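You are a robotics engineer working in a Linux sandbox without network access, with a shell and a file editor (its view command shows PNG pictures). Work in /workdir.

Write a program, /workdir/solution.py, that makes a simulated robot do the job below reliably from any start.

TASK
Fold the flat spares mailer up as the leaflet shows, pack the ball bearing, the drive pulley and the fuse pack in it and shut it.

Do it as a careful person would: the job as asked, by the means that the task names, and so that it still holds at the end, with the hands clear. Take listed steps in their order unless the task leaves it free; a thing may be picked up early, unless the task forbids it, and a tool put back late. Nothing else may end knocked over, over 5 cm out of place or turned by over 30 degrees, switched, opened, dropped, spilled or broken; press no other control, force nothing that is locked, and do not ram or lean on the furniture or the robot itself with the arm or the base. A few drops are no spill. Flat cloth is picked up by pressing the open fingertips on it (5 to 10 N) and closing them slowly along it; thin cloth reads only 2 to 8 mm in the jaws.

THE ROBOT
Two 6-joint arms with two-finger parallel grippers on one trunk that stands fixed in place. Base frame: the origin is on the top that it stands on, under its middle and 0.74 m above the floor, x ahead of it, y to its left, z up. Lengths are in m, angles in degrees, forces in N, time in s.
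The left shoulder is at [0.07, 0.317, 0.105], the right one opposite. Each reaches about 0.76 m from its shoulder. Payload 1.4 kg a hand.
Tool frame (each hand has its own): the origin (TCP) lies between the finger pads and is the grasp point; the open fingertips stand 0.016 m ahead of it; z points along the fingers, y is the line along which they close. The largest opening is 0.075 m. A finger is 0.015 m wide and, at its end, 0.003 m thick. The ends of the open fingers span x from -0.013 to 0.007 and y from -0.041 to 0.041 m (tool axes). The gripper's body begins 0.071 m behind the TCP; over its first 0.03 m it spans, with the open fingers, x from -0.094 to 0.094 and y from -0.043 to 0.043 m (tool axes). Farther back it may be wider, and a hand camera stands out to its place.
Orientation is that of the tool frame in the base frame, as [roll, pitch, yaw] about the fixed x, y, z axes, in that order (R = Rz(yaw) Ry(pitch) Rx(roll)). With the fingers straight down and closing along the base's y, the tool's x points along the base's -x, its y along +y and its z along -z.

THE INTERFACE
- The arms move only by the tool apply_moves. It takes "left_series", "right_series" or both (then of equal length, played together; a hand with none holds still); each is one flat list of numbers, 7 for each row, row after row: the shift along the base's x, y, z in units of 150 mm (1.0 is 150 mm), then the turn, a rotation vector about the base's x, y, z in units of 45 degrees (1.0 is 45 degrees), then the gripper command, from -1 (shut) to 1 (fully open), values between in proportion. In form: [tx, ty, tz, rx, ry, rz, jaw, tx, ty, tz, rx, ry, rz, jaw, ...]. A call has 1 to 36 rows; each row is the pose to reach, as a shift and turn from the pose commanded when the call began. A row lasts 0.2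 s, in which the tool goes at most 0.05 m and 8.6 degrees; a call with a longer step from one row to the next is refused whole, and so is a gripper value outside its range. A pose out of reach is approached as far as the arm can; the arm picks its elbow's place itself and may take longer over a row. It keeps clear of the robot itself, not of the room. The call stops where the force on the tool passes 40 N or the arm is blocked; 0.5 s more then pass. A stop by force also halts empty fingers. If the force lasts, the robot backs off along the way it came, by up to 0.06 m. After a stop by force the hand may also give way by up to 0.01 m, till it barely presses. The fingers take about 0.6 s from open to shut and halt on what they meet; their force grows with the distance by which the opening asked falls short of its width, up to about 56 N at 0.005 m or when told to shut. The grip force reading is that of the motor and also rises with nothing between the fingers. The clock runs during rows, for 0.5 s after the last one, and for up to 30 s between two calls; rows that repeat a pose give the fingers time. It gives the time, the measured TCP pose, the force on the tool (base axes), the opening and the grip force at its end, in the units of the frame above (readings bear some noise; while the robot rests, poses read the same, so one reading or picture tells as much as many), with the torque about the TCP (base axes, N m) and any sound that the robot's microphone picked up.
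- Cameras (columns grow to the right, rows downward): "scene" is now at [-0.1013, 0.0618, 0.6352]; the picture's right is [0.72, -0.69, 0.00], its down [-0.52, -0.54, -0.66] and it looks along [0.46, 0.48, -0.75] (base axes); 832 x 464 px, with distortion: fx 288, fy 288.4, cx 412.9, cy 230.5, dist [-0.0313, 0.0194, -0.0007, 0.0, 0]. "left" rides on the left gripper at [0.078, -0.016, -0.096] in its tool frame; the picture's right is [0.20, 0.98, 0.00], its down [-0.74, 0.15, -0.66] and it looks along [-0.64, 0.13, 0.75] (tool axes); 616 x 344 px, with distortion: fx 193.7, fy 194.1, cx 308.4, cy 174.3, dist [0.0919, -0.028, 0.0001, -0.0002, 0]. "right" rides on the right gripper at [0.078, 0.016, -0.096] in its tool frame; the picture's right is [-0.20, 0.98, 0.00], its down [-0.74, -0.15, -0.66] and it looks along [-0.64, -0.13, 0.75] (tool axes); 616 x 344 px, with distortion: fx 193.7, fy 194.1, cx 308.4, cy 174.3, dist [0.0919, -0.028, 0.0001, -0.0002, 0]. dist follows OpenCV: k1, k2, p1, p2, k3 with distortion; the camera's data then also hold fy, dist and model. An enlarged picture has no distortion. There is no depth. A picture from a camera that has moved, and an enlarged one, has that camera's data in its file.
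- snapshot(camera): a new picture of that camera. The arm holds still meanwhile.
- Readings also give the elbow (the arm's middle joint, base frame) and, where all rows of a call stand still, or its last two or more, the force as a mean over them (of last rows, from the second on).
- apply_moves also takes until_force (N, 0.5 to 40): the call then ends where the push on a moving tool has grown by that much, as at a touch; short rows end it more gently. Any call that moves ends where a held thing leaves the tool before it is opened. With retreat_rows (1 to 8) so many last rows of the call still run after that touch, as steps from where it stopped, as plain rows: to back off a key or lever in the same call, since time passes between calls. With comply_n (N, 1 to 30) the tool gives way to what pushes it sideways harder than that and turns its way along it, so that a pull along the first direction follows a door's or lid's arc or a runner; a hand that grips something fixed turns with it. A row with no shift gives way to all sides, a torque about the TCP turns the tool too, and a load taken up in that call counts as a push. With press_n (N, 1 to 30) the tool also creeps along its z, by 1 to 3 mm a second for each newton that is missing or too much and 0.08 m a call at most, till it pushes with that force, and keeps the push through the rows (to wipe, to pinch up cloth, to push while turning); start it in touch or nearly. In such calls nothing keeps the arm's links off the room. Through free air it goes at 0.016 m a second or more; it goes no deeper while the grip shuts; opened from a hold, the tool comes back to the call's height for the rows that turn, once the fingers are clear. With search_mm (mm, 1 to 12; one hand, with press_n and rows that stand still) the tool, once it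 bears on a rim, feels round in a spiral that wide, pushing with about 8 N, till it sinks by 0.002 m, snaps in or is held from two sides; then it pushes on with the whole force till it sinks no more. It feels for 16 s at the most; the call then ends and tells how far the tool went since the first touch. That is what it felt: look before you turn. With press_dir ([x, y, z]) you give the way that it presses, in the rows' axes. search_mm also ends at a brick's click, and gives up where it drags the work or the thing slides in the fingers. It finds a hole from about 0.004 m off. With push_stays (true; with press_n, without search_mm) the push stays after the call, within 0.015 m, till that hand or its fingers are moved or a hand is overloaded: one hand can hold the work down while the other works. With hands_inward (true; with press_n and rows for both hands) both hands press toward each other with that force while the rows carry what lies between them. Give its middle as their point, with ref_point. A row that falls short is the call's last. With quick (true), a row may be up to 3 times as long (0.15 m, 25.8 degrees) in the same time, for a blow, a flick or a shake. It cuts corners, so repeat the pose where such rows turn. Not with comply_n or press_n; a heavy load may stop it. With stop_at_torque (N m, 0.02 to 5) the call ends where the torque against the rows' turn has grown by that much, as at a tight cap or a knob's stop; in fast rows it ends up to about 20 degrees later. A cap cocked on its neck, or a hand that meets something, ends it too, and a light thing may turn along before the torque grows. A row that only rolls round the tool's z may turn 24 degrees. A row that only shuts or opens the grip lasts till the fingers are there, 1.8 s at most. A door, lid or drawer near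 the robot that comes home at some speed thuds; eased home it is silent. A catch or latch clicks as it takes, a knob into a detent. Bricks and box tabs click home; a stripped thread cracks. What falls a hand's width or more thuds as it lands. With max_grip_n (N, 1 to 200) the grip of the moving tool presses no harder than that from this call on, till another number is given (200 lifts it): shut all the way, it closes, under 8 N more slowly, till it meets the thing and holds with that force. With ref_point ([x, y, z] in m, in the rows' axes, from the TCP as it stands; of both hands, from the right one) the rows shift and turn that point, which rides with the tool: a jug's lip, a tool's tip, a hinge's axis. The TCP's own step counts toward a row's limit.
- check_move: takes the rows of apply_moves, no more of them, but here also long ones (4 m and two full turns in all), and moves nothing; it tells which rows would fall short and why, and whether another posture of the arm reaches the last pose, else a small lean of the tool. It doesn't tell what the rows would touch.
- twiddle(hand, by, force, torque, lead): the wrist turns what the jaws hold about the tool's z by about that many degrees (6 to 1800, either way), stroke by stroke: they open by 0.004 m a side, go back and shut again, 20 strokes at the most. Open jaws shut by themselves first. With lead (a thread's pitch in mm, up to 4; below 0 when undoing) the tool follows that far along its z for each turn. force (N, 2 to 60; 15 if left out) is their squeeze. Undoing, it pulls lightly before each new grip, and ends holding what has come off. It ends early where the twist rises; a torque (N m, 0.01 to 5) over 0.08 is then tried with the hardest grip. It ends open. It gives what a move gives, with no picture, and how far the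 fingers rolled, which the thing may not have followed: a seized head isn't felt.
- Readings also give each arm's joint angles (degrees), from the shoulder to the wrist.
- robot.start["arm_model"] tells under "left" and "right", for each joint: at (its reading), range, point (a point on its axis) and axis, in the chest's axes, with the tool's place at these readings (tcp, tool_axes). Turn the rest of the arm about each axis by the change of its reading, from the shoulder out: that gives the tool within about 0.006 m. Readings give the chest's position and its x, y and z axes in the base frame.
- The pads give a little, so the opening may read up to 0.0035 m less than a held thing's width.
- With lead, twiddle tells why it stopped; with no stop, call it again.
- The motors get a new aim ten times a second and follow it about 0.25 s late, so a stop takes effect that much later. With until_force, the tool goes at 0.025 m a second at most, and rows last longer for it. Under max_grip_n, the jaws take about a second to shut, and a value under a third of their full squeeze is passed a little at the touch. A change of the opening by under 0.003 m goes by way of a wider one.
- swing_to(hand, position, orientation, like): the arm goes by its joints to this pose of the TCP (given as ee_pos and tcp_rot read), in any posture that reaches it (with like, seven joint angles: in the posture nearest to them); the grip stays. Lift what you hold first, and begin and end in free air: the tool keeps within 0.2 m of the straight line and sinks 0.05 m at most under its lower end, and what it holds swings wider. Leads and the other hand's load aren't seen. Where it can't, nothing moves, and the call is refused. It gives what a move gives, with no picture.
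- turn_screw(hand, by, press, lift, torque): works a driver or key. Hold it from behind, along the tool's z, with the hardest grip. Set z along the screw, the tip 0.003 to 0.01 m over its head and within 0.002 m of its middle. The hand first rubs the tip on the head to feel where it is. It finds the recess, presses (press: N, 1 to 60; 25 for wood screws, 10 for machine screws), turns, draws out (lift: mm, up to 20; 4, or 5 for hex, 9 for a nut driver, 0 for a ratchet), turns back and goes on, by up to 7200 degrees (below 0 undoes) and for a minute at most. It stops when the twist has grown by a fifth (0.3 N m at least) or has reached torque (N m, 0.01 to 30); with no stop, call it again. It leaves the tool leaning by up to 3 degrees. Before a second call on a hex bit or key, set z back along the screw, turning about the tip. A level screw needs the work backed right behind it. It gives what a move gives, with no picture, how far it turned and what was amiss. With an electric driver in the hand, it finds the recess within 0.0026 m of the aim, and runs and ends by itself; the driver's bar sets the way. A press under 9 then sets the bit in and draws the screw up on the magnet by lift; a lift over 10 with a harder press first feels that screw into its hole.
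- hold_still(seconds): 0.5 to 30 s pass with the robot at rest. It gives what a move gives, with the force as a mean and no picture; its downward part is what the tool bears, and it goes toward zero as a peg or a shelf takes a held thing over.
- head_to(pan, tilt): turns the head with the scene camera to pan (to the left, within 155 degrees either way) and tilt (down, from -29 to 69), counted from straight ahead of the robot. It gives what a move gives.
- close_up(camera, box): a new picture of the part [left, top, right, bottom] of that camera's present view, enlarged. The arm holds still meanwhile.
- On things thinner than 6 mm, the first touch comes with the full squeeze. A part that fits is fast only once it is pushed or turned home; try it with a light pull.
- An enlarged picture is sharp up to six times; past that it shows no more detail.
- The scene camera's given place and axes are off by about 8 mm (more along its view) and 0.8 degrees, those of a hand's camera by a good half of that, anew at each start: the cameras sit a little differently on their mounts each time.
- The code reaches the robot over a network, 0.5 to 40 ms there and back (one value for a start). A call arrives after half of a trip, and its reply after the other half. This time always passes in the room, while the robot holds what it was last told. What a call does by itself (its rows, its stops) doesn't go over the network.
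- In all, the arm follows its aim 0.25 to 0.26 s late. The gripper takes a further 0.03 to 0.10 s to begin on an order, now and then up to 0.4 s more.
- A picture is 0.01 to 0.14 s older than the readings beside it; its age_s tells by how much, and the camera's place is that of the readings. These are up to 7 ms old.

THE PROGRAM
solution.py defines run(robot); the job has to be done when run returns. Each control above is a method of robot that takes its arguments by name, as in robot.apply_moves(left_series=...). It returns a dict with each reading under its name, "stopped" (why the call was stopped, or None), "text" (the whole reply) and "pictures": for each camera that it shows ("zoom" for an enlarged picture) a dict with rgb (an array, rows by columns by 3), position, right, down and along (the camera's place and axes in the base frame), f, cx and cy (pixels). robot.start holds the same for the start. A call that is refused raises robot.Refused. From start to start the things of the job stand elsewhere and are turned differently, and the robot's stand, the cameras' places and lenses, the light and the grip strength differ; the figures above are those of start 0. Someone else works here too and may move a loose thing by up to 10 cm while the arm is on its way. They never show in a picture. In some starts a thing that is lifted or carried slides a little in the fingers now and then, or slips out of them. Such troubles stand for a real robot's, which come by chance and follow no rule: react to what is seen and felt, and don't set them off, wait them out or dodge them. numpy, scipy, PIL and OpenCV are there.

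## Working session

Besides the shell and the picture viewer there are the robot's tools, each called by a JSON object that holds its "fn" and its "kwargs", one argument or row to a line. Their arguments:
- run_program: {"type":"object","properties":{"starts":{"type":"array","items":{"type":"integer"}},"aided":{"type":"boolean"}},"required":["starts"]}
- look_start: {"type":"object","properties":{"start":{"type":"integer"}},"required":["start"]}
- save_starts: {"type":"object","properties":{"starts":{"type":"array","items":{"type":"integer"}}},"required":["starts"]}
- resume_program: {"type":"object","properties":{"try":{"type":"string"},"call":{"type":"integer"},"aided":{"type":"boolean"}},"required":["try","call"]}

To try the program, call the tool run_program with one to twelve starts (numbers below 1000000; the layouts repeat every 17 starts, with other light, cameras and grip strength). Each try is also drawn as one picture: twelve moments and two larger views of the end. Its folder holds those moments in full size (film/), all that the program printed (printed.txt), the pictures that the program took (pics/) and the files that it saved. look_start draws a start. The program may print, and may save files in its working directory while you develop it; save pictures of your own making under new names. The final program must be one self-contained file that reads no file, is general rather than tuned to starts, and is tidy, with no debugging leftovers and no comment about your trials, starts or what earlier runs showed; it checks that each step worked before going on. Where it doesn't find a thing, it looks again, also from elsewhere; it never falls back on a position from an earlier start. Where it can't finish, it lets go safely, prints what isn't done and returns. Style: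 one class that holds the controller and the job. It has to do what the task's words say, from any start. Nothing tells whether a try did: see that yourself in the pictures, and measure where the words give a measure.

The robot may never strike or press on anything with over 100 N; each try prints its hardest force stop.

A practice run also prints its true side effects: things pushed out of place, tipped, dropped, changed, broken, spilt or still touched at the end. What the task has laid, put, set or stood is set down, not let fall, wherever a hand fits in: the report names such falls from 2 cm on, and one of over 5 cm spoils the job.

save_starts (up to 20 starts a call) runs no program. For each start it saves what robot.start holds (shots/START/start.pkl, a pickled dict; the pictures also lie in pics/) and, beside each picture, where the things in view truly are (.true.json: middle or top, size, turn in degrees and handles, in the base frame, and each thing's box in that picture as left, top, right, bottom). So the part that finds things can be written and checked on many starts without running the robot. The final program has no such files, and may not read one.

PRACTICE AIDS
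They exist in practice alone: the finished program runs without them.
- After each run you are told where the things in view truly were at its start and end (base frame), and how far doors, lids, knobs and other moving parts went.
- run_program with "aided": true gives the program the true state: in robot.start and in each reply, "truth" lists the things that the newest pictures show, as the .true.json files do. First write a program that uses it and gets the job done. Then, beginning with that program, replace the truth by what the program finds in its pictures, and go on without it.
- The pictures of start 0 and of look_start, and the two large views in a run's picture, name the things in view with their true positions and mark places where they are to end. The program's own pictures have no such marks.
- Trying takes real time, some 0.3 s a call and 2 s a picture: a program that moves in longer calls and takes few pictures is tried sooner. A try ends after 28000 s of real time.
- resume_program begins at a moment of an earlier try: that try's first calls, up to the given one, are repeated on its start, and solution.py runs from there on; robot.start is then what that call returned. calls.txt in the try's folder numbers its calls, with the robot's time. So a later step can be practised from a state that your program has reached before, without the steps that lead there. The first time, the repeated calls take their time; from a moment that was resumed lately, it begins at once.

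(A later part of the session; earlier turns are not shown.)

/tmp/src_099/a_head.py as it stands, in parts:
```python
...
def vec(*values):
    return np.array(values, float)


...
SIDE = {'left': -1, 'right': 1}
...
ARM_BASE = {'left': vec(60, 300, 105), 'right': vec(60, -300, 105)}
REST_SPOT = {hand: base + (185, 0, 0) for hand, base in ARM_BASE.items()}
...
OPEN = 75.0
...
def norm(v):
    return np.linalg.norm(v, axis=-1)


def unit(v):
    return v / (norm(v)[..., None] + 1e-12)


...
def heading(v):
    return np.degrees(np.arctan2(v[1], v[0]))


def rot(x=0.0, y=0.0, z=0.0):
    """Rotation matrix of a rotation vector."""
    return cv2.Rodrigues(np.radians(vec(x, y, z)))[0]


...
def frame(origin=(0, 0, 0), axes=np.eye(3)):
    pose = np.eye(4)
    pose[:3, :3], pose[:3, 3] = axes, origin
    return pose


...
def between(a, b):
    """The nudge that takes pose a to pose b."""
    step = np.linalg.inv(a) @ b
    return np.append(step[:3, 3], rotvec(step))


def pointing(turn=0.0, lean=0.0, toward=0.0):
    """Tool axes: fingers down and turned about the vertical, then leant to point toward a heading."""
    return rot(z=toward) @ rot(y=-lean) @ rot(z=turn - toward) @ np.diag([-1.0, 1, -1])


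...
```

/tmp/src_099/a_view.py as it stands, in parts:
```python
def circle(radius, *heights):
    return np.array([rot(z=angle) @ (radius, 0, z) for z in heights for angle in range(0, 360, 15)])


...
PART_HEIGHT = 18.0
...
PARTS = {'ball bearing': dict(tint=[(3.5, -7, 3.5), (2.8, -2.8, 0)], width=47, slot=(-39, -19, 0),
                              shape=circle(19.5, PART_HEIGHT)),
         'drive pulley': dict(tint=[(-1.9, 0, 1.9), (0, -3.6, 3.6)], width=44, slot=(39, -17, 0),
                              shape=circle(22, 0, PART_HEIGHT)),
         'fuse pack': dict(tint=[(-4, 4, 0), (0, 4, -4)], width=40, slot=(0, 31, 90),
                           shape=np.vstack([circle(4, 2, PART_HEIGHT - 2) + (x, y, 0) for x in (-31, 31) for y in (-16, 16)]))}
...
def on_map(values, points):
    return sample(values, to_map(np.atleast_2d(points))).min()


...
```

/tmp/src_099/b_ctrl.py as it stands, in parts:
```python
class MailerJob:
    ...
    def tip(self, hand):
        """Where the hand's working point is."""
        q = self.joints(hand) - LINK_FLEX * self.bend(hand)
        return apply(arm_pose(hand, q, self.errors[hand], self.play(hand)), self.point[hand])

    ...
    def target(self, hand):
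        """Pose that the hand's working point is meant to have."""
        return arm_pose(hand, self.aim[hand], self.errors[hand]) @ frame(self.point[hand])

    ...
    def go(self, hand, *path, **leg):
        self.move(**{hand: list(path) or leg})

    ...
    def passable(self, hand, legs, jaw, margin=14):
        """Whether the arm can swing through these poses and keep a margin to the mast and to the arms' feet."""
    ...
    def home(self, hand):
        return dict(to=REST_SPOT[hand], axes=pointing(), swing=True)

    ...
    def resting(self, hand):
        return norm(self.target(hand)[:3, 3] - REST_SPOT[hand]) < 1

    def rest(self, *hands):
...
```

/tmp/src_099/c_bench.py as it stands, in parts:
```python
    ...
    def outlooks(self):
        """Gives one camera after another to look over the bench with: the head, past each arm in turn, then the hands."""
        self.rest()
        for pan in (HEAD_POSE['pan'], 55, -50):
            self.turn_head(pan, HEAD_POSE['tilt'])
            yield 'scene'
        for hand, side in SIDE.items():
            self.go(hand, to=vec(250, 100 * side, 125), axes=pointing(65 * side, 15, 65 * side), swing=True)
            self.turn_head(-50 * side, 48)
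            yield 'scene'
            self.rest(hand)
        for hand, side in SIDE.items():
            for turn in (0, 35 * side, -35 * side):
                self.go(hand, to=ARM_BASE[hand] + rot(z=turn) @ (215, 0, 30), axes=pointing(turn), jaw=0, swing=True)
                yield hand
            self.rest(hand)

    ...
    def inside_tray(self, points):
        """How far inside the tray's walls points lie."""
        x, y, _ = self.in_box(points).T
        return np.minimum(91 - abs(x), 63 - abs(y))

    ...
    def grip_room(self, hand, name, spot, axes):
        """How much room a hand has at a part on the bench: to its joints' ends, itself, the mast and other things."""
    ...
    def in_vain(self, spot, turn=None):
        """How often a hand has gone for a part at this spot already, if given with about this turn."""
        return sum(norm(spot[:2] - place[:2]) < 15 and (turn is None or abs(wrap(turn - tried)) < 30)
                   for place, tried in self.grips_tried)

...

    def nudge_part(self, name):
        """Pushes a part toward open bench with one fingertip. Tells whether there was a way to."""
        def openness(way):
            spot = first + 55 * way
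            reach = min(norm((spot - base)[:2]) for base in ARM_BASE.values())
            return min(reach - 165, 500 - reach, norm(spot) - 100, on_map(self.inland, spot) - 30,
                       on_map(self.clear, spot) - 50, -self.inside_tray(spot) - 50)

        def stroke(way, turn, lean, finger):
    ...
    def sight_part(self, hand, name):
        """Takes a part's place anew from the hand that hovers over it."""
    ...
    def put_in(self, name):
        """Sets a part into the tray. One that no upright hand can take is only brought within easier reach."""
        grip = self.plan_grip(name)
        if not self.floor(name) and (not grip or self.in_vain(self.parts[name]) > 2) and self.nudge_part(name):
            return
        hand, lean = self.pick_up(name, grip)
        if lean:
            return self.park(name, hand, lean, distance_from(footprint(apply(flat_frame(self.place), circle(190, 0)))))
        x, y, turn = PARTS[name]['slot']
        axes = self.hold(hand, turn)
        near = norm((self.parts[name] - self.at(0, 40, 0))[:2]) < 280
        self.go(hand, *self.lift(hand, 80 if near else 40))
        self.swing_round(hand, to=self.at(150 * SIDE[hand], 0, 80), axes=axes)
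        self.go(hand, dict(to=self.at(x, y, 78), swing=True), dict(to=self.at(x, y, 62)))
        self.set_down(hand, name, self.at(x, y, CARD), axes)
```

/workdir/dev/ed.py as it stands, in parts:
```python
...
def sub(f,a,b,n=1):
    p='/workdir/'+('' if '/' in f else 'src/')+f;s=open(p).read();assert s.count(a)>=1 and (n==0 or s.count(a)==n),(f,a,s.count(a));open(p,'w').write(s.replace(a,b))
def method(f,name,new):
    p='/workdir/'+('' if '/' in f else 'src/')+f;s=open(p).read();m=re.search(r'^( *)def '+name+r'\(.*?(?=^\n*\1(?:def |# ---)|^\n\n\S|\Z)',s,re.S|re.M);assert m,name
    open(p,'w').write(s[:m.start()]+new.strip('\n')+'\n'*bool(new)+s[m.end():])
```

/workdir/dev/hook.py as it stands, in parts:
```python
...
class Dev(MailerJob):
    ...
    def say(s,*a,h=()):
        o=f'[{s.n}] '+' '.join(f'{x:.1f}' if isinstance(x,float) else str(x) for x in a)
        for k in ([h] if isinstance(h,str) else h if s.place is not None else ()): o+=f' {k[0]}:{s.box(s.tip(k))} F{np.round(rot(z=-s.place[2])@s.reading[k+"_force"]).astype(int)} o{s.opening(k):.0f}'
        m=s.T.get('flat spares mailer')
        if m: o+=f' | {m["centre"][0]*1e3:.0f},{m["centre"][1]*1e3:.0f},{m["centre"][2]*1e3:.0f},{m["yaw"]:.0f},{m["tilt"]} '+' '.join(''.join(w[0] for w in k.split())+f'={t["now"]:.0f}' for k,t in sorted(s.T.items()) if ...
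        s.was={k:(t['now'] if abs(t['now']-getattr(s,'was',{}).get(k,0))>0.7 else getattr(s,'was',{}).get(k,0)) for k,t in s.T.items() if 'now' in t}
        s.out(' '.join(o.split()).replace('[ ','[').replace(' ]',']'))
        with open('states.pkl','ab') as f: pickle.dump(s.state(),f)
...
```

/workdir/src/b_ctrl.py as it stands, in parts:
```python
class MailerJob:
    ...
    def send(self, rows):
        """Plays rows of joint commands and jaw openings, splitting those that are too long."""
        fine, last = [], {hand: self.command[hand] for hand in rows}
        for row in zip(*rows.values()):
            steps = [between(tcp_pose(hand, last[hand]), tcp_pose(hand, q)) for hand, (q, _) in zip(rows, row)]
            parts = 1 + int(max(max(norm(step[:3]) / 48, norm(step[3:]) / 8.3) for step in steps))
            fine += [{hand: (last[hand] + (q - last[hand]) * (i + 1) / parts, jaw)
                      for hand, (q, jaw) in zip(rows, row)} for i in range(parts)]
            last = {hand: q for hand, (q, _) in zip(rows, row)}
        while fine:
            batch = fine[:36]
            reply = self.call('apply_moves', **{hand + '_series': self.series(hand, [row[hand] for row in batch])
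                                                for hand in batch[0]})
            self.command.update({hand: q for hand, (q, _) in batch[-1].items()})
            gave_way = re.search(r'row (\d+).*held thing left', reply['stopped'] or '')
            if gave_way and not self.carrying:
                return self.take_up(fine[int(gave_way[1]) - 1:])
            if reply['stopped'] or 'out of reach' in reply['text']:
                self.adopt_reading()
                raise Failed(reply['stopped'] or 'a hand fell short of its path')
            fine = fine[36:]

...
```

{"fn": "run_program", "kwargs": {
  "starts": [3],
  "aided": true
}}

```text
start 3: the program ran to its end; ended at 281 s after 220 calls; force stops 0; side effects: none; picture: runs/101_start3/film.png
truly, at the start (base frame, m): flat spares mailer middle [0.251, -0.016, 0.002], turned 106.0 degrees; ball bearing middle [0.285, 0.24, 0.009], turned 78.0 degrees; flat spares mailer inside top [0.25, -0.017, 0.003], turned 106.0 degrees; drive pulley middle [0.282, -0.204, 0.009], turned -61.0 degrees; fuse pack middle [0.197, 0.356, 0.009], turned -122.0 degrees; flat spares mailer right front ear middle [0.31, 0.121, 0.002], turned to -0.0 degrees (shut 90.0, open 0.0); flat spares mailer left front ear middle [0.375, -0.101, 0.002], turned to -0.0 degrees (shut 90.0, open 0.0); flat spares mailer left side middle [0.283, -0.127, 0.002], turned to 0.0 degrees (shut 90.0, open 0.0); flat spares mailer left back ear middle [0.194, -0.153, 0.002], turned to 0.0 degrees (shut 90.0, open 0.0); flat spares mailer right side middle [0.219, 0.095, 0.002], turned to 0.0 degrees (shut 90.0, open 0.0); flat spares mailer inner wall middle [0.393, 0.025, 0.002], turned to -0.0 degrees (shut 90.0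, open 0.0); flat spares mailer wall top middle [0.367, 0.017, 0.002], turned to -0.0 degrees (shut 90.0, open 0.0); flat spares mailer front wall middle [0.341, 0.01, 0.002], turned to -0.0 degrees (shut 90.0, open 0.0); flat spares mailer left lid wing middle [0.104, -0.168, 0.002], turned to 0.0 degrees (shut 90.0, open 0.0); flat spares mailer back wall middle [0.162, -0.042, 0.002], turned to -0.0 degrees (shut 90.0, open 0.0); flat spares mailer right back ear middle [0.13, 0.069, 0.002], turned to 0.0 degrees (shut 90.0, open 0.0)
truly, at the end (base frame, m): flat spares mailer middle [0.246, -0.001, 0.002], turned 107.0 degrees; ball bearing middle [0.318, 0.228, 0.009], turned 73.0 degrees; flat spares mailer inside top [0.244, -0.001, 0.003], turned 107.0 degrees; drive pulley middle [0.278, -0.212, 0.022], turned 29.0 degrees; fuse pack middle [0.219, 0.309, 0.009], turned -122.0 degrees; flat spares mailer left back ear middle [0.19, -0.138, 0.002], turned to 0.0 degrees (shut 90.0, open 0.0); flat spares mailer right front ear middle [0.304, 0.137, 0.002], turned to 0.0 degrees (shut 90.0, open 0.0); flat spares mailer left side middle [0.279, -0.112, 0.002], turned to -0.0 degrees (shut 90.0, open 0.0); flat spares mailer right side middle [0.213, 0.11, 0.002], turned to -0.0 degrees (shut 90.0, open 0.0); flat spares mailer left lid wing middle [0.099, -0.154, 0.002], turned to 0.0 degrees (shut 90.0, open 0.0); flat spares mailer left front ear middle [0.37, -0.084, 0.002], turned to 0.0 degrees (shut 90.0, open 0.0); flat spares mailer right back ear middle [0.124, 0.083, 0.002], turned to 0.0 degrees (shut 90.0, open 0.0); flat spares mailer back wall middle [0.156, -0.028, 0.002], turned to -0.0 degrees (shut 90.0, open 0.0); flat spares mailer lid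 middle [0.072, -0.053, 0.002], turned to 0.0 degrees (shut 90.0, open 0.0); flat spares mailer front wall middle [0.335, 0.026, 0.002], turned to 0.0 degrees (shut 90.0, open 0.0); flat spares mailer wall top middle [0.361, 0.034, 0.002], turned to -0.0 degrees (shut 90.0, open 0.0)
truly, parts that move: flat spares mailer right front ear turns from 90 (shut) to 0 (open) degrees: -0 at the start, -0 to -0 on the way, 0 at the end; flat spares mailer left front ear turns from 90 (shut) to 0 (open) degrees: -0 at the start, -0 to -0 on the way, 0 at the end; flat spares mailer left side turns from 90 (shut) to 0 (open) degrees: 0 at the start, 0 to 0 on the way, -0 at the end; flat spares mailer left back ear turns from 90 (shut) to 0 (open) degrees: 0 at the start, 0 to 0 on the way, 0 at the end; flat spares mailer right side turns from 90 (shut) to 0 (open) degrees: 0 at the start, 0 to 0 on the way, -0 at the end; flat spares mailer inner wall turns from 90 (shut) to 0 (open) degrees: -0 at the start, -0 to -0 on the way, -0 at the end; flat spares mailer wall top turns from 90 (shut) to 0 (open) degrees: -0 at the start, -0 to -0 on the way, -0 at the end; flat spares mailer front wall turns from 90 (shut) to 0 (open) degrees: -0 at the start, -0 to -0 on the way, 0 at the end
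ball bearing left 0 39 5 z 16.2 tip [12.9 39.7 -1.8] F [-0.1, -2.7, 4.0] moved [10. 37.  0.] 0
ball bearing left 0 39 10 z 15.7 tip [ -4.2 -42.   -2.2] F [-3.5, 5.5, 6.1] moved [ -3. -42.   0.] 0
ball bearing left 0 0 5 z 16.3 tip [14.7 41.2 -1.5] F [-7.3, -1.7, 2.4] moved [15. 39.  0.] 0
ball bearing left 20 0 5 z 17.8 tip [ -6.6 -40.9   0.1] F [-4.3, 5.8, 2.9] moved [ -4. -41.   0.] 0
ball bearing left 40 0 5 z 19.4 tip [16.3 40.9  1.9] F [-3.7, -5.0, 3.4] moved [17. 40.  0.] 0
ball bearing left 40 39 8 z 20.1 tip [ -3.3 -45.4   2.1] F [-1.4, 6.6, 8.0] moved [ -2. -45.   0.] 0
drive pulley right 0 39 5 z 15.5 tip [-13.6  38.2  -2.7] F [-4.5, -5.5, 3.7] moved [-14.  42.   0.] 0
drive pulley right 0 39 10 z 21.0 tip [ 45.  -48.6 -12.4] F [-5.2, 0.4, 1.0] moved [ 12. -47.  13.] 90
drive pulley right 0 0 5 z 12.2 tip [-15.1  49.2  -6.2] F [-4.3, -5.2, -1.7] moved [  2. -11.  -1.] 90
drive pulley right 20 0 5 z 23.1 tip [  0.5 -49.8  -6. ] F [-1.4, 1.9, 0.5] moved [-4.  8.  1.] 90
A step was cut short: the drive pulley is no longer there
A step was cut short: the drive pulley is no longer there
A step was cut short: a hand fell short of its path
fuse pack left 0 39 10 z 15.2 tip [ 19.2 -46.   -2.3] F [-5.4, 4.1, 5.7] moved [ 22. -49.   0.] 0
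A step was cut short: a hand fell short of its path
A step was cut short: a hand fell short of its path
A step was cut short: a hand fell short of its path
A step was cut short: a hand fell short of its path
```

```bash
cd /workdir && python3 - <<'E'
exec(open('/workdir/dev/ed.py').read())
method('c_bench.py','nudge_part','''
    def draw_out(self, name):
        """Slides a part toward open bench under one fingertip. Tells whether there was a way to."""
        def openness(way):
            spot = first + 70 * way
            reach = min(norm((spot - base)[:2]) for base in ARM_BASE.values())
            return min(reach - 165, 500 - reach, norm(spot) - 100, on_map(self.inland, spot) - 30,
                       on_map(self.clear, spot) - 50, -self.inside_tray(spot) - 50)

        def stroke(way, turn, lean, finger):
            rim = max(PARTS[name]['shape'] * (1, 1, 0) @ rot(z=self.parts[name][2]).T, key=way.dot)
            touch = vec(*self.parts[name][:2], PART_HEIGHT) + rim - 13 * unit(rim)
            return [dict(to=to, axes=pointing(turn, lean, turn), point=vec(0, finger, 0))
                    for to in (touch + (0, 0, 50), touch, touch + 70 * way)]

        def merit(hand, way, turn, lean, finger):
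            touch = stroke(way, turn, lean, finger)[1]
            room = self.grip_room(hand, name, touch['to'] - finger * touch['axes'][:, 1], touch['axes'])
            return openness(way) + min(room, 40) - 12 * self.in_vain(first, turn) if room > -10 else -np.inf

        first = self.parts[name] * (1, 1, 0)
        strokes = [(hand, way, turn, lean, finger) for way in sorted(circle(1, 0)[::2], key=openness)[-3:]
                   for hand in HANDS for turn in range(0, 360, 15) for lean in (0, 25, 45) for finger in (39, -39)]
        merits = np.array([merit(*choice) for choice in strokes])
        for best in np.argsort(-merits)[:min(80, np.isfinite(merits).sum())]:
            hand, way, turn, lean, finger = strokes[best]
            if self.passable(hand, [self.home(hand), *stroke(way, turn, lean, finger)], OPEN, 6):
                break
        else:
            self.say('no stroke', np.isfinite(merits).sum())  # DEV
            return False
        self.say('draw', name, merits[best], merits.max(), hand, heading(way), turn, lean, finger)  # DEV
        self.grips_tried.append((first, turn))
        self.go(hand, **stroke(way, turn, lean, finger)[0], jaw=OPEN, swing=True)
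        self.sight_part(hand, name)
        over, touch, end = stroke(way, turn, lean, finger)
        self.say('from', self.parts[name], touch['to'])  # DEV
        del self.parts[name]
        self.go(hand, over, dict(to=touch['to'] + (0, 0, 12)), dict(touch, speed=25), dict(force=(0, 0, -5), rows=2),
                dict(force=2.5 * way + (0, 0, -5)), dict(end, speed=30), dict(rows=2))
        self.say('drawn', self.tip(hand), self.reading[hand + '_force'])  # DEV
        self.go(hand, to=self.tip(hand), force=(0, 0, 0))
        return True
''')
sub('c_bench.py','self.nudge_part(name)','self.draw_out(name)')
sub('c_bench.py','''        for hand, side in SIDE.items():
            for turn in (0, 35 * side, -35 * side):
''','''        for hand, side in SIDE.items():
            for turn in (80, -80):
                self.go(hand, dict(self.home(hand), axes=pointing(turn)))
                yield hand
            for turn in (0, 35 * side, -35 * side):
''')
sub('b_ctrl.py','''        return norm(self.target(hand)[:3, 3] - REST_SPOT[hand]) < 1
''','''        return norm(between(self.target(hand), frame(REST_SPOT[hand], pointing()))) < 1
''')
E
grep -n "resting(" src/*.py; cat dev/full.py
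```

```text
src/b_ctrl.py:245:    def resting(self, hand):
src/b_ctrl.py:253:            if not self.resting(hand):
src/b_ctrl.py:273:            if not self.resting(hand) and self.room(hand, [back]) > 0:


ONCE=False
def main(s):
    s.FROM=FIRST;s.work()
    if s.T: s.where()
```

```bash
cd /workdir && grep -c "def draw_out" src/c_bench.py && Q=1 python3 dev/mk.py dev/full.py && grep swing_to runs/100_start1066/calls.txt | tr '\n' ';'; grep -v check_move runs/100_start1066/calls.txt | awk '$2>25 && $2<130' | tr '\n' ';' | sed 's/apply_moves/a/g' | cut -c1-900; ls runs/100_start1066/film
```

```text
1
2 2.5 s swing_to;4 5.7 s swing_to;288 660.9 s swing_to;290 667.4 s swing_to;396 985.4 s swing_to;398 991.2 s swing_to;461 1069.8 s swing_to;463 1074.2 s swing_to;20 26.2 s a;21 28.4 s head_to;22 28.4 s snapshot;23 32.4 s a;24 34.1 s head_to;25 34.2 s snapshot;28 38.1 s a;29 39.0 s a;30 39.9 s a;31 40.8 s a;32 42.2 s a;33 42.2 s snapshot;34 43.5 s a;35 43.5 s snapshot;36 44.9 s a;37 44.9 s snapshot;38 45.0 s snapshot;39 45.2 s snapshot;40 46.9 s a;41 47.8 s a;42 48.7 s a;43 48.7 s snapshot;44 50.1 s a;45 53.1 s a;46 54.4 s a;68 60.5 s a;69 61.4 s a;70 61.4 s snapshot;71 63.9 s a;72 67.2 s a;73 72.2 s a;74 72.2 s snapshot;75 72.8 s close_up;76 76.3 s a;77 77.6 s a;78 77.7 s snapshot;79 79.0 s a;80 79.0 s snapshot;81 80.4 s a;82 80.4 s snapshot;83 80.5 s snapshot;84 80.7 s snapshot;85 86.4 s a;86 87.2 s a;87 88.0 s a;88 88.7 s a;89 89.8 s a;90 93.6 s a;91 96.1 s a;92 96.1 s snapshot;93 96.8 s close_up;94 100.1 s a;95 100.1 s snapshot;96 100.4 s snapshot;97 104.8 s a;98 105.8 s a;99 106.7 s a;100 110.5 s a;101 113.0 s a;102 113.0 s snapshot;103 113.5
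00_0s.png
01_26s.png
02_60s.png
03_110s.png
04_167s.png
05_281s.png
06_400s.png
07_540s.png
08_667s.png
09_825s.png
10_1025s.png
11_1200s.png
```

{"fn": "run_program", "kwargs": {
  "starts": [1074,1066,1083,1013],
  "aided": true
}}

```text
start 1074: the program ran to its end; ended at 1207 s after 553 calls; force stops 0; side effects: none; picture: runs/102_start1074/film.png
truly, at the start (base frame, m): flat spares mailer middle [0.251, -0.016, 0.002], turned 106.0 degrees; ball bearing middle [0.285, 0.24, 0.009], turned 78.0 degrees; flat spares mailer inside top [0.25, -0.017, 0.003], turned 106.0 degrees; drive pulley middle [0.282, -0.204, 0.009], turned -61.0 degrees; fuse pack middle [0.197, 0.356, 0.009], turned -122.0 degrees; flat spares mailer right front ear middle [0.31, 0.121, 0.002], turned to -0.0 degrees (shut 90.0, open 0.0); flat spares mailer left front ear middle [0.375, -0.101, 0.002], turned to -0.0 degrees (shut 90.0, open 0.0); flat spares mailer left side middle [0.283, -0.127, 0.002], turned to 0.0 degrees (shut 90.0, open 0.0); flat spares mailer left back ear middle [0.194, -0.153, 0.002], turned to 0.0 degrees (shut 90.0, open 0.0); flat spares mailer right side middle [0.219, 0.095, 0.002], turned to 0.0 degrees (shut 90.0, open 0.0); flat spares mailer inner wall middle [0.393, 0.025, 0.002], turned to -0.0 degrees (shut 90.0, open 0.0); flat spares mailer wall top middle [0.367, 0.017, 0.002], turned to -0.0 degrees (shut 90.0, open 0.0); flat spares mailer front wall middle [0.341, 0.01, 0.002], turned to -0.0 degrees (shut 90.0, open 0.0); flat spares mailer left lid wing middle [0.104, -0.168, 0.002], turned to 0.0 degrees (shut 90.0, open 0.0); flat spares mailer back wall middle [0.162, -0.042, 0.002], turned to -0.0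 degrees (shut 90.0, open 0.0); flat spares mailer right back ear middle [0.13, 0.069, 0.002], turned to 0.0 degrees (shut 90.0, open 0.0)
truly, at the end (base frame, m): flat spares mailer middle [0.277, 0.016, 0.002], turned -91.0 degrees; ball bearing middle [0.262, 0.052, 0.012], turned 98.0 degrees; flat spares mailer inside top [0.278, 0.016, 0.003], turned -91.0 degrees; drive pulley middle [0.262, -0.026, 0.012], turned -1.0 degrees; fuse pack middle [0.311, 0.012, 0.012], turned 90.0 degrees; flat spares mailer left side middle [0.278, 0.108, 0.026], turned to 89.8 degrees (shut 90.0, open 0.0); flat spares mailer left lid wing middle [0.283, 0.103, 0.028], turned to 90.1 degrees (shut 90.0, open 0.0); flat spares mailer right side middle [0.276, -0.076, 0.026], turned to 89.7 degrees (shut 90.0, open 0.0); flat spares mailer right lid wing middle [0.281, -0.071, 0.028], turned to 90.1 degrees (shut 90.0, open 0.0); flat spares mailer left back ear middle [0.343, 0.08, 0.026], turned to 89.4 degrees (shut 90.0, open 0.0); flat spares mailer right front ear middle [0.21, -0.046, 0.026], turned to 89.6 degrees (shut 90.0, open 0.0); flat spares mailer right back ear middle [0.342, -0.049, 0.026], turned to 89.4 degrees (shut 90.0, open 0.0); flat spares mailer lid middle [0.284, 0.016, 0.046], turned to 95.3 degrees (shut 90.0, open 0.0); flat spares mailer wall top middle [0.211, 0.017, 0.049], turned to 91.4 degrees (shut 90.0, open 0.0); flat spares mailer inner wall middle [0.214, 0.017, 0.026], turned to 87.7 degrees (shut 90.0, open 0.0); flat spares mailer lid flap middle [0.219, 0.017, 0.023], turned to 84.3 degrees (shut 90.0, open 0.0)
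truly, parts that move: flat spares mailer right front ear turns from 90 (shut) to 0 (open) degrees: -0 at the start, -27.9 to 158.9 on the way, 89.6 at the end; flat spares mailer left front ear turns from 90 (shut) to 0 (open) degrees: -0 at the start, -70.4 to 158.3 on the way, 89.6 at the end; flat spares mailer left side turns from 90 (shut) to 0 (open) degrees: 0 at the start, 0 to 158.3 on the way, 89.8 at the end; flat spares mailer left back ear turns from 90 (shut) to 0 (open) degrees: 0 at the start, -70.3 to 155.6 on the way, 89.4 at the end; flat spares mailer right side turns from 90 (shut) to 0 (open) degrees: 0 at the start, 0 to 146.2 on the way, 89.7 at the end; flat spares mailer inner wall turns from 90 (shut) to 0 (open) degrees: -0 at the start, -0 to 137.9 on the way, 87.7 at the end; flat spares mailer wall top turns from 90 (shut) to 0 (open) degrees: -0 at the start, -0.3 to 93.4 on the way, 91.4 at the end; flat spares mailer front wall turns from 90 (shut) to 0 (open) degrees: -0 at the start, -0.5 to 90.7 on the way, 89.4 at the end
The mailer is folded, packed and shut.

start 1066: the program ran to its end; ended at 765 s after 304 calls; force stops 0; side effects: wash tote was pushed out of place; picture: runs/102_start1066/film.png
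truly, at the start (base frame, m): flat spares mailer middle [0.16, 0.082, 0.002], turned -65.0 degrees; ball bearing middle [0.043, -0.106, 0.009], turned -71.0 degrees; flat spares mailer inside top [0.162, 0.083, 0.003], turned -65.0 degrees; drive pulley middle [0.002, 0.481, 0.009], turned -38.0 degrees; fuse pack middle [0.145, -0.188, 0.009], turned -38.0 degrees; flat spares mailer lid flap middle [0.399, 0.196, 0.002], turned to 0.0 degrees (shut 90.0, open 0.0); leaflet middle [0.454, -0.246, 0.133], turned -88.0 degrees; flat spares mailer left lid wing middle [0.281, 0.256, 0.002], turned to 0.0 degrees (shut 90.0, open 0.0); flat spares mailer lid middle [0.324, 0.16, 0.002], turned to -0.0 degrees (shut 90.0, open 0.0); flat spares mailer left back ear middle [0.194, 0.226, 0.002], turned to 0.0 degrees (shut 90.0, open 0.0); flat spares mailer right lid wing middle [0.371, 0.066, 0.002], turned to 0.0 degrees (shut 90.0, open 0.0); flat spares mailer back wall middle [0.244, 0.122, 0.002], turned to -0.0 degrees (shut 90.0, open 0.0); parts carton middle [0.487, 0.53, 0.032], turned -90.0 degrees; parts bin middle [0.475, 0.53, 0.038], turned -92.0 degrees; flat spares mailer right side middle [0.21, -0.022, 0.002], turned to 0.0 degrees (shut 90.0, open 0.0); flat spares mailer right back ear middle [0.293, 0.018, 0.002], turned to 0.0 degrees (shut 90.0, open 0.0)
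truly, at the end (base frame, m): flat spares mailer middle [0.328, -0.33, 0.002], turned -155.0 degrees; ball bearing middle [0.222, -0.408, 0.009], turned 7.0 degrees; flat spares mailer inside top [0.329, -0.331, 0.004], turned -155.0 degrees; drive pulley middle [0.002, 0.481, 0.009], turned -38.0 degrees; fuse pack middle [0.145, -0.188, 0.009], turned -38.0 degrees; flat spares mailer right front ear middle [0.243, -0.296, 0.027], turned to 88.3 degrees (shut 90.0, open 0.0); flat spares mailer inner wall middle [0.296, -0.262, 0.051], turned to 76.9 degrees (shut 90.0, open 0.0); flat spares mailer right side middle [0.245, -0.369, 0.027], turned to 89.2 degrees (shut 90.0, open 0.0); flat spares mailer wall top middle [0.286, -0.24, 0.043], turned to 39.8 degrees (shut 90.0, open 0.0); flat spares mailer front wall middle [0.292, -0.254, 0.021], turned to 52.2 degrees (shut 90.0, open 0.0); flat spares mailer right back ear middle [0.297, -0.416, 0.027], turned to 92.1 degrees (shut 90.0, open 0.0); flat spares mailer left front ear middle [0.356, -0.244, 0.025], turned to 90.0 degrees (shut 90.0, open 0.0); flat spares mailer left side middle [0.41, -0.291, 0.026], turned to 91.5 degrees (shut 90.0, open 0.0); flat spares mailer back wall middle [0.368, -0.414, 0.003], turned to 0.5 degrees (shut 90.0, open 0.0); flat spares mailer left back ear middle [0.413, -0.361, 0.025], turned to 92.8 degrees (shut 90.0, open 0.0); flat spares mailer right lid wing middle [0.312, -0.541, 0.005], turned to 0.1 degrees (shut 90.0, open 0.0)
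truly, parts that move: flat spares mailer lid flap turns from 90 (shut) to 0 (open) degrees: 0 at the start, 0 to 0 on the way, -0 at the end; flat spares mailer left lid wing turns from 90 (shut) to 0 (open) degrees: 0 at the start, 0 to 0.3 on the way, 0.3 at the end; flat spares mailer lid turns from 90 (shut) to 0 (open) degrees: -0 at the start, -0.2 to 0.2 on the way, 0 at the end; flat spares mailer left back ear turns from 90 (shut) to 0 (open) degrees: 0 at the start, -61.4 to 157.3 on the way, 92.8 at the end; flat spares mailer right lid wing turns from 90 (shut) to 0 (open) degrees: 0 at the start, -0.3 to 0.3 on the way, 0.1 at the end; flat spares mailer back wall turns from 90 (shut) to 0 (open) degrees: -0 at the start, -0.9 to 4.5 on the way, 0.5 at the end; flat spares mailer right side turns from 90 (shut) to 0 (open) degrees: 0 at the start, 0 to 157.9 on the way, 89.2 at the end; flat spares mailer right back ear turns from 90 (shut) to 0 (open) degrees: 0 at the start, -69 to 156.2 on the way, 92.1 at the end
Stopped: the mailer is not to be made out. Not done: the front wall, the back wall and the flap, the wings, packing the parts, shutting the lid.

start 1083: the program ran to its end; ended at 1287 s after 641 calls; force stops 0; side effects: none; picture: runs/102_start1083/film.png
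truly, at the start (base frame, m): flat spares mailer middle [0.16, 0.082, 0.002], turned -65.0 degrees; ball bearing middle [0.043, -0.106, 0.009], turned -71.0 degrees; flat spares mailer inside top [0.162, 0.083, 0.003], turned -65.0 degrees; drive pulley middle [0.002, 0.481, 0.009], turned -38.0 degrees; fuse pack middle [0.145, -0.188, 0.009], turned -38.0 degrees; flat spares mailer lid flap middle [0.399, 0.196, 0.002], turned to 0.0 degrees (shut 90.0, open 0.0); leaflet middle [0.454, -0.246, 0.133], turned -88.0 degrees; flat spares mailer left lid wing middle [0.281, 0.256, 0.002], turned to 0.0 degrees (shut 90.0, open 0.0); flat spares mailer lid middle [0.324, 0.16, 0.002], turned to -0.0 degrees (shut 90.0, open 0.0); flat spares mailer left back ear middle [0.194, 0.226, 0.002], turned to 0.0 degrees (shut 90.0, open 0.0); flat spares mailer right lid wing middle [0.371, 0.066, 0.002], turned to 0.0 degrees (shut 90.0, open 0.0); flat spares mailer back wall middle [0.244, 0.122, 0.002], turned to -0.0 degrees (shut 90.0, open 0.0); parts carton middle [0.487, 0.53, 0.032], turned -90.0 degrees; parts bin middle [0.475, 0.53, 0.038], turned -92.0 degrees; flat spares mailer right side middle [0.21, -0.022, 0.002], turned to 0.0 degrees (shut 90.0, open 0.0); flat spares mailer right back ear middle [0.293, 0.018, 0.002], turned to 0.0 degrees (shut 90.0, open 0.0)
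truly, at the end (base frame, m): flat spares mailer middle [0.218, 0.033, 0.002], turned -81.0 degrees; ball bearing middle [0.19, 0.071, 0.012], turned 78.0 degrees; flat spares mailer inside top [0.22, 0.034, 0.003], turned -81.0 degrees; drive pulley middle [0.207, -0.007, 0.012], turned -151.0 degrees; fuse pack middle [0.247, 0.041, 0.012], turned 99.0 degrees; flat spares mailer left side middle [0.203, 0.124, 0.026], turned to 89.7 degrees (shut 90.0, open 0.0); flat spares mailer left lid wing middle [0.209, 0.12, 0.029], turned to 89.4 degrees (shut 90.0, open 0.0); flat spares mailer left back ear middle [0.273, 0.108, 0.026], turned to 89.4 degrees (shut 90.0, open 0.0); leaflet middle [0.465, -0.244, 0.133], turned -91.0 degrees; flat spares mailer back wall middle [0.287, 0.045, 0.026], turned to 87.5 degrees (shut 90.0, open 0.0); flat spares mailer lid middle [0.225, 0.035, 0.047], turned to 95.0 degrees (shut 90.0, open 0.0); flat spares mailer right side middle [0.233, -0.057, 0.026], turned to 89.7 degrees (shut 90.0, open 0.0); flat spares mailer right lid wing middle [0.237, -0.052, 0.029], turned to 87.8 degrees (shut 90.0, open 0.0); flat spares mailer wall top middle [0.153, 0.023, 0.05], turned to 90.3 degrees (shut 90.0, open 0.0); flat spares mailer lid flap middle [0.161, 0.024, 0.024], turned to 84.7 degrees (shut 90.0, open 0.0); flat spares mailer front wall middle [0.15, 0.022, 0.026], turned to 89.4 degrees (shut 90.0, open 0.0)
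truly, parts that move: flat spares mailer lid flap turns from 90 (shut) to 0 (open) degrees: 0 at the start, -2.8 to 126 on the way, 84.7 at the end; flat spares mailer left lid wing turns from 90 (shut) to 0 (open) degrees: 0 at the start, 0 to 151.1 on the way, 89.4 at the end; flat spares mailer lid turns from 90 (shut) to 0 (open) degrees: -0 at the start, -1.5 to 95.1 on the way, 95 at the end; flat spares mailer left back ear turns from 90 (shut) to 0 (open) degrees: 0 at the start, -36 to 156.8 on the way, 89.4 at the end; flat spares mailer right lid wing turns from 90 (shut) to 0 (open) degrees: 0 at the start, 0 to 150.7 on the way, 87.8 at the end; flat spares mailer back wall turns from 90 (shut) to 0 (open) degrees: -0 at the start, -0.9 to 87.5 on the way, 87.5 at the end; flat spares mailer right side turns from 90 (shut) to 0 (open) degrees: 0 at the start, 0 to 158.9 on the way, 89.7 at the end; flat spares mailer right back ear turns from 90 (shut) to 0 (open) degrees: 0 at the start, -72.4 to 156.6 on the way, 89.6 at the end
A step was cut short: a hand fell short of its path
A step was cut short: a hand fell short of its path
The mailer is folded, packed and shut.

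start 1013: the program ran to its end; ended at 1182 s after 557 calls; force stops 0; side effects: none; picture: runs/102_start1013/film.png
truly, at the start (base frame, m): flat spares mailer middle [0.318, 0.157, 0.002], turned 172.0 degrees; ball bearing middle [0.511, 0.312, 0.009], turned -86.0 degrees; flat spares mailer inside top [0.317, 0.155, 0.003], turned 172.0 degrees; drive pulley middle [0.076, -0.081, 0.009], turned -47.0 degrees; fuse pack middle [0.422, 0.434, 0.009], turned -170.0 degrees; flat spares mailer inner wall middle [0.339, 0.303, 0.002], turned to 0.0 degrees (shut 90.0, open 0.0); flat spares mailer wall top middle [0.335, 0.277, 0.002], turned to -0.0 degrees (shut 90.0, open 0.0); flat spares mailer left front ear middle [0.446, 0.234, 0.002], turned to -0.0 degrees (shut 90.0, open 0.0); flat spares mailer front wall middle [0.331, 0.249, 0.002], turned to -0.0 degrees (shut 90.0, open 0.0); flat spares mailer left side middle [0.432, 0.14, 0.002], turned to 0.0 degrees (shut 90.0, open 0.0); flat spares mailer right front ear middle [0.217, 0.268, 0.002], turned to -0.0 degrees (shut 90.0, open 0.0); flat spares mailer lid flap middle [0.279, -0.105, 0.002], turned to 0.0 degrees (shut 90.0, open 0.0); flat spares mailer right side middle [0.203, 0.174, 0.002], turned to 0.0 degrees (shut 90.0, open 0.0); flat spares mailer left back ear middle [0.418, 0.049, 0.002], turned to 0.0 degrees (shut 90.0, open 0.0); flat spares mailer back wall middle [0.304, 0.065, 0.002], turned to -0.0 degrees (shut 90.0, open 0.0); flat spares mailer left lid wing middle [0.395, -0.04, 0.002], turned to 0.0 degrees (shut 90.0, open 0.0)
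truly, at the end (base frame, m): flat spares mailer middle [0.282, 0.018, 0.002], turned -92.0 degrees; ball bearing middle [0.265, 0.056, 0.012], turned -131.0 degrees; flat spares mailer inside top [0.284, 0.018, 0.003], turned -92.0 degrees; drive pulley middle [0.263, -0.02, 0.012], turned -69.0 degrees; fuse pack middle [0.317, 0.018, 0.012], turned 88.0 degrees; flat spares mailer left side middle [0.285, 0.11, 0.026], turned to 89.7 degrees (shut 90.0, open 0.0); flat spares mailer left lid wing middle [0.29, 0.105, 0.029], turned to 89.9 degrees (shut 90.0, open 0.0); flat spares mailer right side middle [0.28, -0.073, 0.026], turned to 89.7 degrees (shut 90.0, open 0.0); flat spares mailer right lid wing middle [0.285, -0.069, 0.029], turned to 89.9 degrees (shut 90.0, open 0.0); flat spares mailer left back ear middle [0.35, 0.081, 0.026], turned to 89.4 degrees (shut 90.0, open 0.0); flat spares mailer right front ear middle [0.214, -0.042, 0.026], turned to 89.6 degrees (shut 90.0, open 0.0); flat spares mailer right back ear middle [0.346, -0.048, 0.026], turned to 89.4 degrees (shut 90.0, open 0.0); flat spares mailer lid middle [0.289, 0.018, 0.047], turned to 94.9 degrees (shut 90.0, open 0.0); flat spares mailer wall top middle [0.216, 0.02, 0.049], turned to 92.1 degrees (shut 90.0, open 0.0); flat spares mailer lid flap middle [0.224, 0.02, 0.024], turned to 84.7 degrees (shut 90.0, open 0.0); flat spares mailer inner wall middle [0.22, 0.02, 0.026], turned to 87.1 degrees (shut 90.0, open 0.0)
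truly, parts that move: flat spares mailer inner wall turns from 90 (shut) to 0 (open) degrees: 0 at the start, 0 to 139.5 on the way, 87.1 at the end; flat spares mailer wall top turns from 90 (shut) to 0 (open) degrees: -0 at the start, -0 to 94.2 on the way, 92.1 at the end; flat spares mailer left front ear turns from 90 (shut) to 0 (open) degrees: -0 at the start, -43.9 to 157.2 on the way, 89.6 at the end; flat spares mailer front wall turns from 90 (shut) to 0 (open) degrees: -0 at the start, -0.1 to 90.7 on the way, 89.4 at the end; flat spares mailer left side turns from 90 (shut) to 0 (open) degrees: 0 at the start, 0 to 150.6 on the way, 89.7 at the end; flat spares mailer right front ear turns from 90 (shut) to 0 (open) degrees: -0 at the start, -52.4 to 157.8 on the way, 89.6 at the end; flat spares mailer lid flap turns from 90 (shut) to 0 (open) degrees: 0 at the start, -3 to 127.2 on the way, 84.7 at the end; flat spares mailer right side turns from 90 (shut) to 0 (open) degrees: 0 at the start, 0 to 153 on the way, 89.7 at the end
A step was cut short: a hand fell short of its path
A step was cut short: the ball bearing has moved
The mailer is folded, packed and shut.
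```

```bash
cd /workdir; tail -22 runs/102_start1066/say.txt | cut -c1-420; grep -n "def raise_front" -B2 -A95 src/d_fold.py | grep -v "^--" | cut -d- -f2- | cut -c1-170
```

```text
[278] 46,-91.8,80.0 F3,-6,-4 57/2/57/94/87 ;272 46,-65.1,77.7 F3,-6,-3 76/4/66/94/87 ;273 46,-56.4,67.6 F2,-5,2 87/6/76/94/87 ;274 47,-56.0,52.2 F-1,-0,5 87/9/96/94/87 ;275 48,-59.0,36.2 F-2,1,8 85/10/122/89/89 ;276 56,-58.3,14.6 F-1,3,4 90/8/138/90/90 ;277 55,-54.7,8.2 F-1,1,3 89/5/137/90/90 ;278 | 253,84,1,-75,0 fw=89 iw=137 lfe=90 rfe=90 rs=90 wt=5
[281] 56,-58.1,6.1 F-2,9,-3 91/21/137/90/90 ;279 56,-65.4,6.1 F-3,7,-3 91/56/124/90/90 ;280 56,-65.3,6.0 F-4,6,-3 91/56/123/90/90 ;281 | 253,84,2,-75,0 fw=91 iw=123 wt=56
[281] squeezed r:[57.1 -67.5 6.] F[-4 6 -3] o8 | 253,84,2,-75,0
[283] 53,-65.8,7.4 F-1,1,-2 90/69/109/90/90 ;283 | 255,82,2,-76,0 iw=109 wt=69
[284] 53,-65.6,7.6 F-2,4,0 90/70/110/90/90 ;284 | 255,82,2,-76,0 iw=110
[285] 52,-65.3,7.8 F-3,4,-2 90/70/108/90/90 ;285 | 255,82,2,-76,0 iw=108
[286] 52,-66.4,7.9 F-1,4,0 90/70/110/90/90 ;286 | 255,82,2,-76,0 iw=110
[288] 51,-66.2,8.3 F-3,4,-2 90/70/109/90/90 ;288 | 255,82,2,-76,0 iw=109
[289] 52,-65.7,8.3 F-2,2,0 90/70/110/90/90 ;289 | 255,82,2,-76,0 iw=110
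[290] 51,-65.8,8.8 F-2,2,-2 90/70/108/90/90 ;290 | 255,82,2,-76,0 fw=90 iw=108
[291] 51,-65.6,8.8 F-2,2,-0 90/70/110/90/90 ;291 | 255,82,2,-76,0 iw=110
[293] 51,-65.8,8.8 F-1,2,-2 90/70/109/90/90 ;293 | 255,82,2,-76,0 iw=109
[294] 50,-66.1,8.8 F-1,2,-1 90/70/110/90/90 ;294 | 255,82,2,-76,0 iw=110
[295] 50,-66.0,8.9 F-1,2,-1 90/72/107/90/90 ;295 | 255,82,2,-76,0 iw=107 wt=72
[296] 50,-66.0,8.8 F-2,2,-0 90/74/107/90/90 ;296 | 255,81,2,-76,0 wt=74
obs301 [295.7 70.9 -90.3] err[-36.5 385.4 57.1] -150 0.11 front=89-1 top=47+37 inner=116-22
obs301 [295.1 71.6 -90.4] err[-37.1 386.1 56.9] -128 0.13 ls=92+3 rs=88-28 front=89-42 top=47-25 inner=116-38
obs302 [368.3 216.9 -42.9] err[ 37.8 540. 112.3] -82 0.25 front=52+37 top=40+44 inner=77+17
obs302 [181.3 217.7 -90.9] err[-149.1 540.7 64.3] -86 0.18 ls=92-21 rs=89+6 front=52+9 top=40-20 inner=77-8
[302] FAILED the mailer is not to be made out | 328,-330,2,-155,0 fw=52 iw=77 lbe=93 rbe=92 rfe=88 wt=40
  parts b[129.4  25.6   9. ]t0 d[ -50.6 -872.4    9. ]t0 f[ 105.2 -206.3    9. ]t0
[304] end t= 764.9 | 328,-330,2,-155,0
        self.say('down', h=HANDS)  # DEV

158:    def raise_front(self, hand, most=100):
        """Raises the front wall on one finger, then pinches the inner wall and breaks its crease."""
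        side = SIDE[hand]
        self.hold_down(OTHER[hand], 40, 18, 20, hold=(90, 35, 90, -12))

        def push(wall):
            pose = self.front_pose(wall, 12)
            return dict(to=apply(pose, (side * 64, -144, min(-1, wall / 4 - 15))), force=3 * pose[:3, 2],
                        axes=self.hold(hand, 165 - wall * 5 / 6, 52 - wall / 6))

        def grip(wall, roll, force=0, depth=26):
            self.angles.update(front=wall, top=min(12, roll / 2))
            leg = self.grip_pose('inner', roll - self.angles['top'], (side * 60, depth - 168.4, CARD / 2),
                                 (-0.7 * side, 1, 0), (side, 0, 0))
            return dict(leg, force=-force * self.panel('front')[:3, 2])

        self.go(hand, *[push(wall) for wall in range(20, 81, 10)],
                dict(grip(85, 0), point=(0, 0, 0), jaw=10), dict(jaw=0, rows=4))
        self.check_pinch(hand, 'inner wall')
        self.go(hand, *[grip(85 - roll / 2, roll, min(5, roll / 10)) for roll in np.linspace(0, most, 6)[1:]])
        self.wait(5)
        self.say('over', h=hand)  # DEV
        way_out = grip(40, 75, 2), grip(45, 52), dict(jaw=25, rows=3), grip(45, 52, depth=-15)
        self.angles.update(front=43, top=1, inner=53)
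        self.go(hand, *way_out)
        self.say('free', h=hand)  # DEV

    def roll_front(self, hand):
        """Sweeps the inner wall over the ears with the far finger and squeezes it flat against them."""
        def fingers(near, far, z, push=0, press=0, rise=0):
            return dict(to=self.at(SIDE[hand] * 48, (near + far) / 2, z + rise / 2), jaw=np.hypot(far - near, rise), speed=40,
                        axes=self.hold(hand, 90, 30, 90, heading((far - near, rise))), force=self.toward(0, push, -press))

        if self.top_bent:
            # The inner wall overhangs the ears already, so the near finger raises the front wall under it.
            over, behind = fingers(-128, -88, 80, rise=28), fingers(-128, -88, 34, rise=28)
            path = [fingers(-100, -60, 35, 2, rise=28), fingers(-82, -42, 36, 3, rise=24), fingers(-72, -36, 36, 3, 2, 14),
                    fingers(-77, -37, 38, 0, 8, 3)]
        else:
            # The more the inner wall is bent already, the less it lifts the front wall.
            lag = np.interp(self.angles['top'] + self.angles['inner'], (62, 76, 95), (0, 13, 17))
            over, behind = fingers(-134, -130, 105), fingers(-134, -130, 68)
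            path = [fingers(-102 - lag, -98 - lag, 80 - lag, 2), fingers(-80 - lag, -64 - lag, 78 - lag, 2, 2),
                    fingers(-82 - lag, -44 - lag, 70 - 0.7 * lag, 2, 5), fingers(-87 - lag, -37 - lag, 57 - 0.4 * lag, 1, 7),
                    fingers(-79, -38, 43, -1, 9)]
        self.hold_down(OTHER[hand], 40, 18, 20, hold=(90, 35, 90, -12))
        self.go(hand, *self.lift(hand, 105), dict(over, swing=True), behind)
        self.ease(hand, *path, fingers(-75, -38, 28, -2, 8), fingers(-72, -40, 14, 0, 4))
        if self.tip(hand)[2] > 26:
            raise Failed('the inner wall does not go down')
        self.ease(hand, fingers(-71, -49, 12), fingers(-66, -66, 12), dict(rows=5))
        self.say('squeezed', h=hand)  # DEV
        if self.opening(hand) > 30:
            raise Failed('the inner wall has jammed between the fingers')
        self.top_bent = True
        self.seat_tabs(hand)
        self.go(hand, jaw=30, rows=3)

    def seat_tabs(self, hand):
        """Presses on the wall's top with the other hand and eases the squeeze till both tabs click home."""
        self.angles.update(front=90, top=85, inner=95)
        for force in (21, 24, 27):
            with suppress(Failed):
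                self.hold_down(OTHER[hand], 45, -63, force, hold=(0, 15), z=54)
                for jaw in (12, 0, 14, 0):
                    if self.clicks < 2:
                        self.ease(hand, dict(jaw=jaw, rows=5))
            if self.clicks > 1:
                break
        self.go(OTHER[hand], *self.lift(OTHER[hand], 80))

    def press_front(self):
        """Presses the latched wall's top level with both hands."""
        for hand in HANDS:
            self.hold_down(hand, 55, -63, 8, hold=(0, 20), z=52)
        self.move(**{hand: dict(force=(0, 0, -18)) for hand in HANDS})
        self.wait(4)

    def raise_back(self, hand):
        """Raises the back wall and the lid on a finger under the flap, then pinches the flap and folds it."""
        side = SIDE[hand]
        self.hold_down(OTHER[hand], 25, 0, 20, hold=(90, 35, 90, 9))

        def carry(wall):
            self.angles.update(back=wall, lid=6)
            pose = self.panel('flap')
            return dict(to=apply(pose, (side * 55, 270, min(-1, (wall - 84) / 6))), force=1.5 * pose[:3, 2],
                        axes=self.hold(hand, 1.17 * wall - 15, 56 + wall / 9, 75 + 0.17 * wall))

        def grip(wall, flap, out=0):
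            self.angles.update(back=wall, lid=3, flap=flap)
            return self.grip_pose('flap', flap, (side * (55 + out), 270, CARD / 2), (-3.5 * side, -1, 0), (0, -1, 0))

        self.ease(hand, *[carry(wall) for wall in np.linspace(12, 86, 7)])
        self.go(hand, dict(grip(88, 0), point=(0, 0, 0), jaw=10, speed=40), dict(jaw=0, rows=4))
        self.check_pinch(hand, 'flap')
```

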